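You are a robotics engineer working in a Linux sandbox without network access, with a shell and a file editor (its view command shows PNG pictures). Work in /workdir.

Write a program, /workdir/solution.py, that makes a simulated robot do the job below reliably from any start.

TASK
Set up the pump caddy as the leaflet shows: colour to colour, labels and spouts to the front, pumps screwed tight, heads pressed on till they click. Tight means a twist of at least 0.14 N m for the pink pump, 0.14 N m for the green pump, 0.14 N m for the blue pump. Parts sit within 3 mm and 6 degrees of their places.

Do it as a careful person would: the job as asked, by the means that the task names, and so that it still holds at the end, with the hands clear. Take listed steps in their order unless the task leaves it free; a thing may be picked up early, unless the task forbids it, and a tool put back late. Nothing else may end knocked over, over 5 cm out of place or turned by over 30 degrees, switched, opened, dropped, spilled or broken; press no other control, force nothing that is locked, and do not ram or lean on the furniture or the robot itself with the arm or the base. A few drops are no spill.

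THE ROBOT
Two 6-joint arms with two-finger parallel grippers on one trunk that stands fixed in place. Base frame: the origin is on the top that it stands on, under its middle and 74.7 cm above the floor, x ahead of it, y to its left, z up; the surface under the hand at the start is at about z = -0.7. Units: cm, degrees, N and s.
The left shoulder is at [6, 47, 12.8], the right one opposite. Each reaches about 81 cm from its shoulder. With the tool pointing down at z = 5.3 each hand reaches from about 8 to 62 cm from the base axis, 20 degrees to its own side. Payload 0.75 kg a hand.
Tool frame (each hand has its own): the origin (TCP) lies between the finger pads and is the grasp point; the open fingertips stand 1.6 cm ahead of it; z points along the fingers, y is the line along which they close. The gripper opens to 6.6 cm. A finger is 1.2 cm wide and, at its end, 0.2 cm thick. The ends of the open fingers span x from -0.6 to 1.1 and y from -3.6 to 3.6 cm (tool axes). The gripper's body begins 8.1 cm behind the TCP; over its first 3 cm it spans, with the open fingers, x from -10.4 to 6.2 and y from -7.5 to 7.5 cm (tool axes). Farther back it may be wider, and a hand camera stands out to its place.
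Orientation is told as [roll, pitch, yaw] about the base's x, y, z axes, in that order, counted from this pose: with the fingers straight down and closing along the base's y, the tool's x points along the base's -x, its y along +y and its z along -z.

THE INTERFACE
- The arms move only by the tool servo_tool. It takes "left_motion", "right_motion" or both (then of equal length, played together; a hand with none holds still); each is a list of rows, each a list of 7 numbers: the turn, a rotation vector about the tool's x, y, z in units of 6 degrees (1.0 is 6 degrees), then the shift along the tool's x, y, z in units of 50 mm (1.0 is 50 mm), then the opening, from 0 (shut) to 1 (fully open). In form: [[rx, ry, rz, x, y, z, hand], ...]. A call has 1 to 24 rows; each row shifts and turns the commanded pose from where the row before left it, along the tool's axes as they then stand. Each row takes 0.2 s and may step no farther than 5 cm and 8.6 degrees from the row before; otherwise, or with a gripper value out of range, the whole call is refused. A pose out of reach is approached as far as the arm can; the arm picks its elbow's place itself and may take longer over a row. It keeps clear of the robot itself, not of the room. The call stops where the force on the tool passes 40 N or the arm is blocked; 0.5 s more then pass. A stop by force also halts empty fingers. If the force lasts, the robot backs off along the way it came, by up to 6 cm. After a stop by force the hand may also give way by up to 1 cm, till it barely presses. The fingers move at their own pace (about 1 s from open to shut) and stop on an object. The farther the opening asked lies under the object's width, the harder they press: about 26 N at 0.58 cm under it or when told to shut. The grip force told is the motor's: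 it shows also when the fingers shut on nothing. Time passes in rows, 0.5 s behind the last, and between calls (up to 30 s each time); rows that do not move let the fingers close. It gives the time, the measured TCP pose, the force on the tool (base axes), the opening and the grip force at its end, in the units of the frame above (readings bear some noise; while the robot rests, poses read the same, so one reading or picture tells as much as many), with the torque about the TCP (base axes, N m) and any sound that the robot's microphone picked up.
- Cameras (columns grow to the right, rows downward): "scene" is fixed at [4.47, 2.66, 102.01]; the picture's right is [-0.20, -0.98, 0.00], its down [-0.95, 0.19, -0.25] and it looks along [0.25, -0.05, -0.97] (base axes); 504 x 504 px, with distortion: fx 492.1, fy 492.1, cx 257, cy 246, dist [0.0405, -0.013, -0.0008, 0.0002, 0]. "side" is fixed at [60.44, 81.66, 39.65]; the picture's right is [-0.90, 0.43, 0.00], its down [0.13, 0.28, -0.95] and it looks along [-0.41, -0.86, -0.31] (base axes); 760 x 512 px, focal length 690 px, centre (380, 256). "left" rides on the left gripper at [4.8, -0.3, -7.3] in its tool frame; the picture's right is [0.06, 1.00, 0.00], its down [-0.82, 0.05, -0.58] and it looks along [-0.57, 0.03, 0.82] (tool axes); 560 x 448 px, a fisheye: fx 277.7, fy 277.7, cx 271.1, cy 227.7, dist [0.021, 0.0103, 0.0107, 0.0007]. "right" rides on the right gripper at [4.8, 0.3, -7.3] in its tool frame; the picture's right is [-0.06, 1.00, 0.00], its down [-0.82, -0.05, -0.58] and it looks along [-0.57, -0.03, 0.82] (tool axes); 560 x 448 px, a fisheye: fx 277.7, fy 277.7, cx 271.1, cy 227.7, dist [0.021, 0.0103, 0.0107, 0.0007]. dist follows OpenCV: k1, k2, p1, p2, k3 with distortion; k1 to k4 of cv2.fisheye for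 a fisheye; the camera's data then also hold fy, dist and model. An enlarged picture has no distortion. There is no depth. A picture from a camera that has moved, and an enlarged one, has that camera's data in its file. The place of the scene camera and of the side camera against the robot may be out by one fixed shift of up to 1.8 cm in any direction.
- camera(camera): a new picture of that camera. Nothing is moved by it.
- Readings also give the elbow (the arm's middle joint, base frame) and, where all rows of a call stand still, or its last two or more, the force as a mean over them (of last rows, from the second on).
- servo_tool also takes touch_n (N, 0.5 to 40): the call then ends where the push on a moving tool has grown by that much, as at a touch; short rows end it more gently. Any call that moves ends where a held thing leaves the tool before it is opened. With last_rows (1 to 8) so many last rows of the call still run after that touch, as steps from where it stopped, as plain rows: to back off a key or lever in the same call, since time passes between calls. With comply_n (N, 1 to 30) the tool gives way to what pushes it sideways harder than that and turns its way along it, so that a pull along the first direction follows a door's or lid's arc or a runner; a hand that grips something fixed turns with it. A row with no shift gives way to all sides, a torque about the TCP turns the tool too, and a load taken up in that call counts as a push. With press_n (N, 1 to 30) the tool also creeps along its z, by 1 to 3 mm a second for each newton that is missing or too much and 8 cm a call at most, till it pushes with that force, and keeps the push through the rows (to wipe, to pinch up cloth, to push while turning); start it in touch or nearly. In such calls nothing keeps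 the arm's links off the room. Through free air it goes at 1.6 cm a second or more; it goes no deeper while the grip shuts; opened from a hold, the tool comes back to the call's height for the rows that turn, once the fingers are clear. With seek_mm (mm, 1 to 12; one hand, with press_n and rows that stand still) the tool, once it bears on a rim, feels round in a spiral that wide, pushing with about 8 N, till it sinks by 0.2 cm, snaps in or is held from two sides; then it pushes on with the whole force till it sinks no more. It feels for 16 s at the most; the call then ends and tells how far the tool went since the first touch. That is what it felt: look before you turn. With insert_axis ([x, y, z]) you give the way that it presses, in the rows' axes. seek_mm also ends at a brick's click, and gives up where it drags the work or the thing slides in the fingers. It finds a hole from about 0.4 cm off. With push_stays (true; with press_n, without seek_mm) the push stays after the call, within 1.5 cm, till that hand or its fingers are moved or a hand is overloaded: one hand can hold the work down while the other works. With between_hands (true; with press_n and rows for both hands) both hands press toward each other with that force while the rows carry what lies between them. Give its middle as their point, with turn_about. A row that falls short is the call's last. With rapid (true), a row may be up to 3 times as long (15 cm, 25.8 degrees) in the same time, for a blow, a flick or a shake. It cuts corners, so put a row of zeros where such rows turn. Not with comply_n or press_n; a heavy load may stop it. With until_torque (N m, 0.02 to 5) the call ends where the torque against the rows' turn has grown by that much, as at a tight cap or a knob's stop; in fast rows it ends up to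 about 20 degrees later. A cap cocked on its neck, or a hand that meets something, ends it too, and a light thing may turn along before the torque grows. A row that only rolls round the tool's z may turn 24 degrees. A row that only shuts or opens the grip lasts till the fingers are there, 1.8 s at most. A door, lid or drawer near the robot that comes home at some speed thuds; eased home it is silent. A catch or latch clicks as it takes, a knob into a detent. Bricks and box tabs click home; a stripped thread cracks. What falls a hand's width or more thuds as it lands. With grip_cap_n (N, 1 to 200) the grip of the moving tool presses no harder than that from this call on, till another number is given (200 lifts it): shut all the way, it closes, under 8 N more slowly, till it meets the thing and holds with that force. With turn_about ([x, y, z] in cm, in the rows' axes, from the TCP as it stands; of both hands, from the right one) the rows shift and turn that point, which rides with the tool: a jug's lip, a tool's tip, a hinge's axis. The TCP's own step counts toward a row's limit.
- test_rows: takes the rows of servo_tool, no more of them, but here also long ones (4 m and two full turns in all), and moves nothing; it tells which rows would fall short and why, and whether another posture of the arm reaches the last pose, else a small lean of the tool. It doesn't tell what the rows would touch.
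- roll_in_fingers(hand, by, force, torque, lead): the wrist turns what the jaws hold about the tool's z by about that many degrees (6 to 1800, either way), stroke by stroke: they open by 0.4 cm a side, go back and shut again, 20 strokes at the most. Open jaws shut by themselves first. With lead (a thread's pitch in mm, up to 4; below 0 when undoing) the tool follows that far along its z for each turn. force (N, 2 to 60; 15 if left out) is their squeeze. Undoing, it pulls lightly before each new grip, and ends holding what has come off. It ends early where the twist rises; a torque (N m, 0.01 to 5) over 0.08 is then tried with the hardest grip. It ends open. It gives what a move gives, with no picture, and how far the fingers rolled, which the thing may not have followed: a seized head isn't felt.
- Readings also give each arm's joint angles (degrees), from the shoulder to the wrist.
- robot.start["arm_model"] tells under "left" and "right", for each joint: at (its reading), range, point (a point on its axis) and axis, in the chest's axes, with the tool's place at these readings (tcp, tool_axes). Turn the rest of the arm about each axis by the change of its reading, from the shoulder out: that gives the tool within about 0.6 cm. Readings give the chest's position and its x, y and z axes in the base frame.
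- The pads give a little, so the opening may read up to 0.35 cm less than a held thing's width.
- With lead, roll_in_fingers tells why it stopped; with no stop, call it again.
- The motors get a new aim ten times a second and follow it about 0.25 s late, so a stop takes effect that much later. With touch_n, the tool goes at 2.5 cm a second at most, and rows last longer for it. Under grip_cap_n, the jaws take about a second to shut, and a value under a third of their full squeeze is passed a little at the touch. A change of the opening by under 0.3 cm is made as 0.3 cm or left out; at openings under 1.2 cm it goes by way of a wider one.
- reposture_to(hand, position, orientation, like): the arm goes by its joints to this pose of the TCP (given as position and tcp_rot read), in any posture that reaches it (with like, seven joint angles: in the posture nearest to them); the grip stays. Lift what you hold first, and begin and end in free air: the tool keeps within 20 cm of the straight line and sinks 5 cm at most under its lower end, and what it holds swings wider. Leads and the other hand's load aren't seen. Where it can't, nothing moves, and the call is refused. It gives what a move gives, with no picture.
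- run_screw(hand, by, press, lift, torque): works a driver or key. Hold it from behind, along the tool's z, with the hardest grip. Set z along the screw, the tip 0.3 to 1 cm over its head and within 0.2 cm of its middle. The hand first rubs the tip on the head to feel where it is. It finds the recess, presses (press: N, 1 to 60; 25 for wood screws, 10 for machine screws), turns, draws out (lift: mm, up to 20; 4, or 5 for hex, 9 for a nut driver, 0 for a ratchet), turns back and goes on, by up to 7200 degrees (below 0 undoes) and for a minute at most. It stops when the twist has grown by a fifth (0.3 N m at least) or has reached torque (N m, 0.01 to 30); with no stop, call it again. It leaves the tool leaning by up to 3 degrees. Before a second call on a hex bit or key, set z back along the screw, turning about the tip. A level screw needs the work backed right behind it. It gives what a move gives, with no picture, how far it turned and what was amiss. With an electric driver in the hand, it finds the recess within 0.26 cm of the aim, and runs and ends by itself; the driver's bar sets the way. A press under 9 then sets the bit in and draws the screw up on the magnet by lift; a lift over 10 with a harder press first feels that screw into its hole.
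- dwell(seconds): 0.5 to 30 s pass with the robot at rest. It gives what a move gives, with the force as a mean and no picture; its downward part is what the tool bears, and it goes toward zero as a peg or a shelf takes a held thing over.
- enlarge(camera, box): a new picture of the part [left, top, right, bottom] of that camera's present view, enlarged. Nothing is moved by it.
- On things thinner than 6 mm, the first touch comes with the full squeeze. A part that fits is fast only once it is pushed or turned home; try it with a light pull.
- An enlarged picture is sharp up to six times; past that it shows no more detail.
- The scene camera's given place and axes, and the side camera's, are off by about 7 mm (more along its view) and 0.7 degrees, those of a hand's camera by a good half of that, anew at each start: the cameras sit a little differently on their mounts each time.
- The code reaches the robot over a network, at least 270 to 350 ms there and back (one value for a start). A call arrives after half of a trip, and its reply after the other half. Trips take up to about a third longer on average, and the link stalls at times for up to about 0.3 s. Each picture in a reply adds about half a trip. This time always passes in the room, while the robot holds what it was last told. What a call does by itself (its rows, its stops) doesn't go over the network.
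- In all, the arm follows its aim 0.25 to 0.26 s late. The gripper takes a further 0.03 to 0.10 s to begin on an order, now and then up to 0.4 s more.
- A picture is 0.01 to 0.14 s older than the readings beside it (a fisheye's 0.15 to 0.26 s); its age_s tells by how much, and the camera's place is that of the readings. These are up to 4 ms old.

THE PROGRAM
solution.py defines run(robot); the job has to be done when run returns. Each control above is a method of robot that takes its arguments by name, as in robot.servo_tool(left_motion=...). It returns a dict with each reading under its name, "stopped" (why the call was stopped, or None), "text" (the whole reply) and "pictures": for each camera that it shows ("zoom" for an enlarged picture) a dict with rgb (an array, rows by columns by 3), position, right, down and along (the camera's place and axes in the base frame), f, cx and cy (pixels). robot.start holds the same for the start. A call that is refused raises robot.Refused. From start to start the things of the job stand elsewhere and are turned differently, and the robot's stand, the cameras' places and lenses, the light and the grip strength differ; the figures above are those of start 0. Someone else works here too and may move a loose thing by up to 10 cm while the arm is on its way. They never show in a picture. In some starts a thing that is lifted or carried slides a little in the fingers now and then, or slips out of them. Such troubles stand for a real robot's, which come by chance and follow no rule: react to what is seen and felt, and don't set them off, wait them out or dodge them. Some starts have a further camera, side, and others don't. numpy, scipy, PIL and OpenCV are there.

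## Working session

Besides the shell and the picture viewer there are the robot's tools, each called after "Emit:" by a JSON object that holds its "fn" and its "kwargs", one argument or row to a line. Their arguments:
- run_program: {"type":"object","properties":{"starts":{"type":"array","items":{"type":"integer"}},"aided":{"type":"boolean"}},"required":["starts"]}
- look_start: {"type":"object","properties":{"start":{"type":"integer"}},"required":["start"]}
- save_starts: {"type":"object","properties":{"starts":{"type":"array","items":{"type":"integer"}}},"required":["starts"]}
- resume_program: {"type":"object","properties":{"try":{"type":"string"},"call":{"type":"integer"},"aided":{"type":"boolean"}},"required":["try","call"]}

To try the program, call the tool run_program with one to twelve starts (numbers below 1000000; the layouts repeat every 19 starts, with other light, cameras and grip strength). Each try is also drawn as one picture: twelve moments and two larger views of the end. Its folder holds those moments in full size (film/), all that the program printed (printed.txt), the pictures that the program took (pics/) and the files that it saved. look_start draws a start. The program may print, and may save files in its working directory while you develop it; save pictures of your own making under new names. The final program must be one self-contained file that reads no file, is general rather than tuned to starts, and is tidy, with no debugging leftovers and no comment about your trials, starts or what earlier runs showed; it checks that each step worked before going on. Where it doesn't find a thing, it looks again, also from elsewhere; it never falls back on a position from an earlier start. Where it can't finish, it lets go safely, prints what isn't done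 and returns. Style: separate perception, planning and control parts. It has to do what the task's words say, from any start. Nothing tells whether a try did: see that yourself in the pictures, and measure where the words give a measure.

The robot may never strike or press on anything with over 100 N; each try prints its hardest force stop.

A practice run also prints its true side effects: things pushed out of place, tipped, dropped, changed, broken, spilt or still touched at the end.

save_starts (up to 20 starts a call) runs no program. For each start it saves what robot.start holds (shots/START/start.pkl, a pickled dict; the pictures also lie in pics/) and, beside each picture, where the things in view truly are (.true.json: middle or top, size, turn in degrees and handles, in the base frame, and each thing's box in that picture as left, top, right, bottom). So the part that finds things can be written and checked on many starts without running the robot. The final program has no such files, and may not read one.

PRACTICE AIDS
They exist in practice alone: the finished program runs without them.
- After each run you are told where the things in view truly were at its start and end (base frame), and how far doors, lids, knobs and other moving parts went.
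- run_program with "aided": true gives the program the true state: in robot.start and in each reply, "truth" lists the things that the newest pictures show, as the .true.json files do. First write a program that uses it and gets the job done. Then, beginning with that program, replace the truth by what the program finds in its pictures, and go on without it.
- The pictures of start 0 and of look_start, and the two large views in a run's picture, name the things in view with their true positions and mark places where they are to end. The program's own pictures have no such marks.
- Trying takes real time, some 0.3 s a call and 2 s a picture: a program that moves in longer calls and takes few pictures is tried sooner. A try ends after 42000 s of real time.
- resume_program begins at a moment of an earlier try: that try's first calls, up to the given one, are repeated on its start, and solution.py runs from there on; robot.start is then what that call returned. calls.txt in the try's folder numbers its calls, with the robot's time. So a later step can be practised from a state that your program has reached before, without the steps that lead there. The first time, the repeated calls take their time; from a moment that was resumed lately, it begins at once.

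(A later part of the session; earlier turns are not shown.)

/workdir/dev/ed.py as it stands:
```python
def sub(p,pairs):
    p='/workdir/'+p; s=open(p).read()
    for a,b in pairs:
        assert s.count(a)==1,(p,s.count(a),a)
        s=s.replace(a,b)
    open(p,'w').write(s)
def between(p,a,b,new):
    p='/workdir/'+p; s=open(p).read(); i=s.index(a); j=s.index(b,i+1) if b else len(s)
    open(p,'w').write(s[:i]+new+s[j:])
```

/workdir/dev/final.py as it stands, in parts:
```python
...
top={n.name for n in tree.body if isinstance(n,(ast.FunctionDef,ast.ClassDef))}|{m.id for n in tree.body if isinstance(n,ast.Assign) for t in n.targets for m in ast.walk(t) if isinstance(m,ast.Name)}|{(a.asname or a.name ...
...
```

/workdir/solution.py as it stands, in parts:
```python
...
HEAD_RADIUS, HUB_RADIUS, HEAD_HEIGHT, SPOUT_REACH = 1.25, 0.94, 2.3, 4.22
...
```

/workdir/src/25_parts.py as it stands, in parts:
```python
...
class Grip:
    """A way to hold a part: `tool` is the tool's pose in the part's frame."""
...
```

```bash
cd /workdir/dev && python3 - <<'EOF'
from ed import *
between('src/25_parts.py','    # By the hub: when it lies','    pressing_grips =','''    # By the hub: when it lies on its side or on its top.
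    grips += [Grip([0, 0, 0.45], closing, lean, [0.3, 0, 1.15], 2 * HUB_RADIUS)
              for closings, leans in (((12, 168), (79, 100, 121, 143, 165)),
                                      ((192, 348), (-79, -105, -134, -157, -180)))
              for closing in closings for lean in leans]
''')
EOF
cd .. && python3 dev/final.py && sed -n 60,440p solution.py
```

```text
lines 2763 leftovers []
long []
unused ['_']
 unused in turn_told_by {'points'}
 unused in steady {'place'}
 unused in shows_to {'eye', 'others'}
 unused in look_round {'eye'}
    axis, cosine = np.cross(unit(start), unit(end)), unit(start) @ unit(end)
    return rot((unit(axis) if np.linalg.norm(axis) > 1e-9 else Y) * math.atan2(np.linalg.norm(axis), cosine))


def pose(rotation=None, position=None):
    T = np.eye(4)
    if rotation is not None:
        T[:3, :3] = rotation
    if position is not None:
        T[:3, 3] = position
    return T


def rigid(T):
    """The nearest true pose to one that has gathered rounding errors."""
    return pose(Rotation.from_matrix(T[:3, :3]).as_matrix(), T[:3, 3])


def level_pose(x, y, z, yaw=0.0):
    return pose(rot(Z * yaw), [x, y, z])


def inverse(T):
    return pose(T[:3, :3].T, -T[:3, :3].T @ T[:3, 3])


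def apply(T, points):
    return np.asarray(points, float) @ T[:3, :3].T + T[:3, 3]


def shifted(T, shift):
    return pose(T[:3, :3], T[:3, 3] + shift)


def nudged(T, twist):
    """T shifted by twist[:3] and turned about its own origin by twist[3:], both in the outer axes."""
    return pose(rot(twist[3:]) @ T[:3, :3], T[:3, 3] + twist[:3])


def twist_between(start, end):
    return np.r_[end[:3, 3] - start[:3, 3], rot_vector(end[:3, :3] @ start[:3, :3].T)]


def blend(start, end, share):
    return nudged(start, share * twist_between(start, end))


def wrap(angle):
    return (angle + math.pi) % (2 * math.pi) - math.pi


def heading(vector):
    return math.atan2(vector[1], vector[0])


def yaw_of(T):
    return heading(T[:3, 0])


def tilt_of(T):
    return math.acos(np.clip(T[2, 2], -1, 1))


def cross_matrix(v):
    return np.array([[0, -v[2], v[1]], [v[2], 0, -v[0]], [-v[1], v[0], 0.0]])


def spread(shift, turn):
    """Covariance of a pose from standard deviations: cm and degrees, each one value or three."""
    return np.diag(np.r_[np.broadcast_to(shift, 3), np.broadcast_to(turn, 3) * DEG] ** 2)


def carrying(origin, point):
    """The matrix that turns a twist about the origin into the same twist about the point."""
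    return np.block([[np.eye(3), -cross_matrix(point - origin)], [np.zeros((3, 3)), np.eye(3)]])


def carried(covariance, origin, point, axes=np.eye(3)):
    """The covariance of a pose at the origin, given in those axes, as it shows at a point that rides with it."""
    M = carrying(origin, point) @ np.kron(np.eye(2), axes)
    return M @ covariance @ M.T


class Kinematics:
    """The six joints of one arm as its motors read them: waist, shoulder, elbow and a ball wrist."""

    JOINTS = [0, 1, 3, 4, 5, 6]

    def __init__(self, start, side):
        model = start["arm_model"][side]
        chest = rigid(pose(np.transpose(start["chest axes"]), start["chest position"]))
        self.limits = np.array(model["range"])[self.JOINTS]
        self.points = apply(chest, np.array(model["point"])[self.JOINTS])
        self.axes = unit(np.array(model["axis"])[self.JOINTS] @ chest[:3, :3].T)
        self.tool = chest @ rigid(pose(np.transpose(model["tool_axes"]), model["tcp"]))
        self.tool, self.points, self.axes = self.chain(-np.array(model["at"])[self.JOINTS])  # all joints at zero
        self.shoulder, elbow, wrist = self.points[[1, 2, 4]]
        self.upper, self.fore = elbow - self.shoulder, wrist - elbow
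        self.wrist_in_tool = apply(inverse(self.tool), wrist)
        self.roll = np.eye(6)[5] * np.sign(self.axes[5] @ self.tool[:3, 2])  # rolls the tool by one degree

    def chain(self, q):
        """The tool's pose, and a point on each joint's axis and that axis."""
        R, t = np.eye(3), np.zeros(3)
        points, axes = np.empty((6, 3)), np.empty((6, 3))
        for i in range(6):
            points[i], axes[i] = R @ self.points[i] + t, R @ self.axes[i]
            turn = rot(axes[i] * (q[i] * DEG))
            R, t = turn @ R, turn @ (t - points[i]) + points[i]
        return pose(R, t) @ self.tool, points, axes

    def forward(self, q):
        return self.chain(q)[0]

    def jacobian(self, q):
        """The tool's pose and its twist for each degree of each joint."""
        T, points, axes = self.chain(q)
        return T, np.vstack([np.cross(axes, T[:3, 3] - points).T, axes.T]) * DEG

    def torques(self, q, load):
        """About what each joint bears (N m) of the arm's weight and of a load (kg) in the fingers."""
        T, points, axes = self.chain(q)
        weights = ((0.8, points[1:3].mean(0), 2), (0.9, points[[2, 4]].mean(0), 3),
                   (1.0, apply(T, -12 * Z), 6), (load, T[:3, 3], 6))
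        return sum(-0.098 * mass * np.cross(axes, middle - points)[:, 2] * (np.arange(6) < bearers)
                   for mass, middle, bearers in weights)

    def solve(self, target):
        """Joint angles for the target, with the elbow up and the wrist bent down; None if it is too far."""
        x, y, z = apply(target, self.wrist_in_tool) - self.shoulder
        upper, fore = np.linalg.norm(self.upper), np.linalg.norm(self.fore)
        cosine = (x * x + y * y + z * z - upper ** 2 - fore ** 2) / (2 * upper * fore)
        if abs(cosine) > 1:
            return None
        bend, lean = math.acos(cosine), math.atan2(self.upper[0], self.upper[2])
        waist = math.atan2(y, x)
        shoulder = math.atan2(math.hypot(x, y), z) - math.atan2(fore * math.sin(bend), upper + fore * cosine) - lean
        R = rot(-Y * (shoulder + bend + lean)) @ rot(-Z * waist) @ target[:3, :3] @ self.tool[:3, :3].T
        angles = np.array([waist, shoulder, bend + lean, math.atan2(R[1, 2], R[0, 2]),
                           math.acos(np.clip(R[2, 2], -1, 1)), math.atan2(R[2, 1], -R[2, 0])])
        return angles / DEG * np.sign(self.axes[range(6), [2, 1, 1, 2, 1, 2]])

    def refine(self, q, target):
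        """The joint angles close to q that give the target exactly."""
        T, J = self.jacobian(q)
        weight = np.r_[[1 / 0.015] * 3, [1 / (0.05 * DEG)] * 3]
        J, miss = J * weight[:, None], twist_between(T, target) * weight
        return q + np.linalg.solve(J.T @ J + np.eye(6) / 0.035 ** 2, J.T @ miss)


# ======================================================================================
# Models
# ======================================================================================
# The caddy as it first stands gives the world's frame: the origin lies under its middle on
# the work board, x runs along the row of pockets to the right, y to the back and z up.
# Each part has its origin on its own axis, z up, and its front (label, spout) towards -y.

CADDY_SIZE = np.array([22.44, 12.44, 3.6])
POCKET_PITCH, POCKET_Y, POCKET_WIDTH, POCKET_FLOOR = 7.2, 2.65, 5.04, 0.8
STRIP_Y, STRIP_SIZE = -0.66, (4.4, 0.845)
SLOT_Y, SLOT_SIZE, SLOT_FLOOR = -3.43, (16.23, 4.02), 2.6
TROUGH_SIZE, TROUGH_WALL = np.array([16.0, 3.8, 2.0]), 0.15
BOTTLE_WIDTH, BOTTLE_SHOULDER, BOTTLE_HEIGHT = 4.84, 9.08, 10.5
LABEL_HEIGHT, LABEL_SIZE = 5.75, (3.66, 4.28)
COLLAR_RADIUS, COLLAR_HEIGHT, STEM_TOP, TUBE_LENGTH = 1.585, 1.8, 3.39, 7.8
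HEAD_RADIUS, HUB_RADIUS, HEAD_HEIGHT, SPOUT_REACH = 1.25, 0.94, 2.3, 4.22
HEAD_LENGTH = HEAD_RADIUS + SPOUT_REACH
COLLAR_SEAT, HEAD_SEAT = 9.25, 2.3  # heights of a collar on its bottle and of a head on its collar
RACK_LENGTH, RACK_HEIGHT = 20.5, 8.45
BOARD_FRONT, BOARD_END, BOARD_THICKNESS, LEAFLET_FOOT = -11.0, 30.0, 0.9, 23.2
FULL_OPENING, FINGERTIP = 6.6, 1.6

_AROUND = np.arange(16) * math.pi / 8
SUPPORT_DIRECTIONS = np.vstack(
    [np.c_[np.cos(_AROUND) * math.cos(e), np.sin(_AROUND) * math.cos(e), np.full(16, math.sin(e))]
     for e in (-math.pi / 4, 0, math.pi / 4)] + [Z, -Z])


class Solid:
    """A convex piece of a shape. `edge` tells how its outline looks; None if it only hides things."""

    way = 1

    def __init__(self, vertices, edge=None, weight=1.0):
        self.vertices, self.edge, self.weight = np.asarray(vertices, float), edge, weight
        self.middle = self.vertices.mean(0)
        self.radius = np.linalg.norm(self.vertices - self.middle, axis=1).max()
        few = len(self.vertices) <= 24
        self.normals = np.unique(ConvexHull(self.vertices).equations[:, :3].round(6), axis=0) if few \
            else SUPPORT_DIRECTIONS
        self.offsets = (self.vertices @ self.normals.T).max(0)

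    def crossing(self, eye, rays, margin):
        """Where lines from the eye enter and leave the solid grown by margin, in lengths of their rays."""
        rate = rays @ self.normals.T
        with np.errstate(divide="ignore", invalid="ignore"):
            t = (self.offsets + margin - self.normals @ eye) / np.where(rate == 0, 1e-12, rate)
        return np.where(rate < 0, t, -np.inf).max(1), np.where(rate >= 0, t, np.inf).min(1)

    def skin(self, spacing):
        """Points all over the surface, about `spacing` apart."""
        points = [self.vertices]
        for a, b, c in self.vertices[ConvexHull(self.vertices).simplices]:
            n = math.ceil(2 * max(np.linalg.norm(b - a), np.linalg.norm(c - a), np.linalg.norm(c - b)) / spacing)
            i, j = np.nonzero(np.add.outer(np.arange(n + 1), np.arange(n + 1)) <= n)
            points.append(a + np.outer(i / n, b - a) + np.outer(j / n, c - a))
        points = np.vstack(points)
        return points[np.unique(np.round(points / spacing), axis=0, return_index=True)[1]]

    def outline(self, eye):
        """The closed line on the solid that the eye sees as its outline."""
        along = unit(self.middle - eye)
        right = unit(np.cross(along, X if abs(along[0]) < 0.9 else Y))
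        rays = self.vertices - eye
        flat = np.c_[rays @ right, rays @ np.cross(along, right)] / np.maximum(rays @ along, 1e-3)[:, None]
        return self.vertices[cv2.convexHull(flat.astype(np.float32), returnPoints=False)[:, 0]]


class Mark:
    """A closed flat line on a shape's surface that shows as an edge. With `way` -1 the look is that of its outside."""

    def __init__(self, points, normal, edge, weight=1.0, way=1):
        self.points, self.normal = np.asarray(points, float), np.asarray(normal, float)
        self.edge, self.weight, self.way = edge, weight, way
        self.middle = self.points.mean(0)


class Shape:
    def __init__(self, solids, marks=()):
        self.solids, self.marks = list(solids), list(marks)
        self.vertices = np.vstack([s.vertices for s in self.solids])

    def skin(self):
        return np.vstack([s.skin(0.9) for s in self.solids])


def ring(radius, z, count=40):
    a = np.arange(count) * 2 * math.pi / count
    return np.c_[radius * np.cos(a), radius * np.sin(a), np.full(count, z)]


def lathe(*profile):
    return np.vstack([ring(radius, z) for radius, z in profile])


def oblong(x, y, z, width, depth, radius=0.0):
    a = np.linspace(0, math.pi / 2, 6 if radius else 1)
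    return np.vstack([
        np.c_[x + sx * (width / 2 - radius) + radius * np.cos(a + k * math.pi / 2),
              y + sy * (depth / 2 - radius) + radius * np.sin(a + k * math.pi / 2), np.full(len(a), z)]
        for k, (sx, sy) in enumerate(((1, 1), (-1, 1), (-1, -1), (1, -1)))])


def block(low, high, corner=0.0, top=0.0, foot=0.0):
    """A box with rounded upright corners and rounded top and foot edges."""
    (x, y), (width, depth) = (np.add(low, high) / 2)[:2], np.subtract(high, low)[:2]
    layers = []
    for z, radius, way in ((low[2], foot, 1), (high[2], top, -1)):
        for a in np.linspace(0, math.pi / 2, 5 if radius else 1):
            inset = radius * (1 - math.cos(a))
            layers.append(oblong(x, y, z + way * radius * (1 - math.sin(a)), width - 2 * inset, depth - 2 * inset,
                                 max(corner - inset, 0.01) if corner else 0.0))
    return np.vstack(layers)


def upright_oblong(x, y, z, width, height):
    return np.array([[x + sx * width / 2, y, z + sz * height / 2] for sx, sz in ((1, 1), (-1, 1), (-1, -1), (1, -1))])


def caddy_shape(order):
    """The caddy with its pockets' colours in this order from left to right."""
    half, top = CADDY_SIZE / 2, CADDY_SIZE[2]
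    marks = [Mark(oblong(0, SLOT_Y, top, *SLOT_SIZE, 0.44), Z, "dark")]
    for colour, x in zip(order, (-POCKET_PITCH, 0, POCKET_PITCH)):
        marks += [Mark(oblong(x, STRIP_Y, top + 0.03, *STRIP_SIZE), Z, colour),
                  Mark(oblong(x, POCKET_Y, top, POCKET_WIDTH, POCKET_WIDTH, 0.44), Z, "dark")]
    body = block([-half[0], 0.04 - half[1], 0], [half[0], 0.04 + half[1], top], 0.45, 0.31, 0.2)
    return Shape([Solid(body, "light", 0.3)], marks)


@functools.lru_cache(maxsize=None)
def bottle_shape(colour, labelled=False, topped=0):
    """`topped` is 1 with its pump on, 2 with the head too."""
    half = BOTTLE_WIDTH / 2
    toppings = [(pump_shape(colour), COLLAR_SEAT), (head_shape(colour), COLLAR_SEAT + HEAD_SEAT)][:topped]
    label = Mark(upright_oblong(0, -half - 0.02, LABEL_HEIGHT, *LABEL_SIZE), -Y, colour, way=-1)
    return Shape([Solid(block([-half, -half, 0], [half, half, BOTTLE_SHOULDER], 0.6, 0.55, 0.5), colour),
                  Solid(lathe((1.16, BOTTLE_SHOULDER), (1.16, 10.2), (1.1, BOTTLE_HEIGHT)), colour),
                  *[Solid(solid.vertices + Z * z, solid.edge)
                    for shape, z in toppings for solid in shape.solids if solid.middle[2] > 0]],
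                 ([] if topped else [Mark(ring(0.875, BOTTLE_HEIGHT), Z, "dark")]) + ([label] if labelled else []))


def pump_shape(colour):
    """The origin lies on the collar's lower rim."""
    collar = lathe((COLLAR_RADIUS, 0), (COLLAR_RADIUS, COLLAR_HEIGHT - 0.2), (COLLAR_RADIUS - 0.2, COLLAR_HEIGHT))
    return Shape([Solid(collar, colour),
                  Solid(lathe((0.4, COLLAR_HEIGHT), (0.4, STEM_TOP - 0.1), (0.3, STEM_TOP)), "any"),
                  Solid(lathe((0.25, 0), (0.25, -TUBE_LENGTH)), "any"),
                  Solid(lathe((0.6, 0), (0.6, -1.6), (0.25, -2.2)))])


def head_shape(colour):
    disc = lathe((HUB_RADIUS, 1.04), (HEAD_RADIUS, 1.6), (HEAD_RADIUS, 2.07), (1.05, HEAD_HEIGHT))
    return Shape([Solid(disc, colour), Solid(lathe((HUB_RADIUS, 0), (HUB_RADIUS, 1.04)), colour),
                  Solid(block([-0.42, -SPOUT_REACH, 1.33], [0.42, 0, 2.15], 0.27, 0.27, 0.27), colour)],
                 [Mark(ring(0.52, 0), -Z, "dark")])


def trough_shape():
    half = TROUGH_SIZE / 2
    return Shape([Solid(block([-half[0], -half[1], 0], [half[0], half[1], TROUGH_SIZE[2]], 0.35))],
                 [Mark(oblong(0, 0, TROUGH_SIZE[2], *TROUGH_SIZE[:2] - 2 * TROUGH_WALL, 0.3), Z, "dark")])


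def box_corners(xs, ys, zs):
    return np.array(list(itertools.product(xs, ys, zs)), float)


def box_shape(*boxes):
    return Shape([Solid(box_corners(*box)) for box in boxes])


def leaflet_shape():
    return Shape([Solid([[x, y, z] for x in (-27, 15) for y, z in ((LEAFLET_FOOT, 0), (42.5, 0), (42.5, 26.5))])])


def rack_shape():
    """The pumps' rack: a bench along its frame's y."""
    across, end = (-2.05, 2.05), RACK_LENGTH / 2
    return box_shape((across, (-end, end), (RACK_HEIGHT - 0.85, RACK_HEIGHT)),
                     *[(across, (way * end, way * (end - 0.87)), (0, RACK_HEIGHT)) for way in (-1, 1)])


COLOUR_STRIPS = box_shape(((-9.6, 9.6), (STRIP_Y - 0.5, STRIP_Y + 0.5), (3.5, 3.7)),  # on the caddy's top and front
                          ((-9.6, 9.6), (-6.3, -6.1), (1.0, 3.2)))
WORK_TOP = box_shape(((-90, 90), (-60, 60), (-9, -BOARD_THICKNESS)), ((-90, BOARD_END), (BOARD_FRONT, 43), (-9, 0)))
NEXT_STATION = box_shape(((-85, -37), (14.5, 45), (0, 8.5)), ((-85, -54), (8, 45), (0, 12)),  # its two devices
                         ((-85, -34), (26, 45), (0, 27)), ((-85, -37), (BOARD_FRONT, 15), (0, 1.5)))  # leaflet, tubes
ROBOT_STANDS = box_shape(((-6.5, 6.5), (-6.5, 6.5), (-2, 6)), ((-4, 4), (-4, 4), (0, 90)),
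                         *[box for y in (-47, 47) for box in (((-20, 20), (y - 13, y + 13), (-2, 2)),
                                                              ((-12, 13), (y - 7, y + 7), (0, 16)))])

# The hand's body in the tool's frame: the fingers' rail, the two cameras and the wrist.
HAND_BODY = box_shape(((-3, 3), (-7.5, 7.5), (-11.1, -7.5)), ((-10.4, -3), (-2.6, 2.6), (-15, -8.6)),
                      ((3, 6.2), (-1.5, 1.5), (-10, -7.0)), ((-3, 3), (-3.5, 3.5), (-22, -11.1)))

# One finger in the tool's frame, with its pad at y = 0: a wedge on a wider knuckle.
FINGER_WEDGE = np.vstack([box_corners((-0.154, 0.752), (0.012, 0.256), (FINGERTIP,)),
                          box_corners((-1.689, 1.666), (0.411, 2.271), (-3.0,))])
FINGER_KNUCKLE = np.vstack([box_corners((-1.75, 1.65), (0.42, 2.3), (-3.0,)),
                            box_corners((-2.5, 2.4), (0.6, 3.6), (-4.8, -7.5))])


@functools.lru_cache(maxsize=None)
def fingers_shape(opening):
    """Both fingers in the tool's frame."""
    return Shape([Solid((piece + [0, opening / 2, 0]) * [1, way, 1], edge)
                  for piece, edge in ((FINGER_WEDGE, "black"), (FINGER_KNUCKLE, None)) for way in (1, -1)])


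class Thing:
    """A shape at a pose. `spread` is the covariance of that pose; None if the pose is taken as known."""

    colour = None

    def __init__(self, name, shape, place, spread=None, seen=True):
        self.name, self.shape, self.pose, self.spread = name, shape, place, spread
        self.seen = seen  # False: it hides other things, but its own edges are not used

    def at(self, place=None, spread=None, seen=True):
        return Thing(self.name, self.shape, self.pose if place is None else place, spread, seen)

    def turn_told_by(self, points):
        """Whether these points of its outline show how it is turned about its own axis."""
        return True


class Space:
    """Tells how near points come to a set of things."""
```

```bash
cd /workdir && cp solution.py bak/solution_043.py && rm -rf bak/src_043 && cp -r src bak/src_043 && df -h . | tail -1
```

```text
/dev/vda        252G   18G   64G  22% /
```

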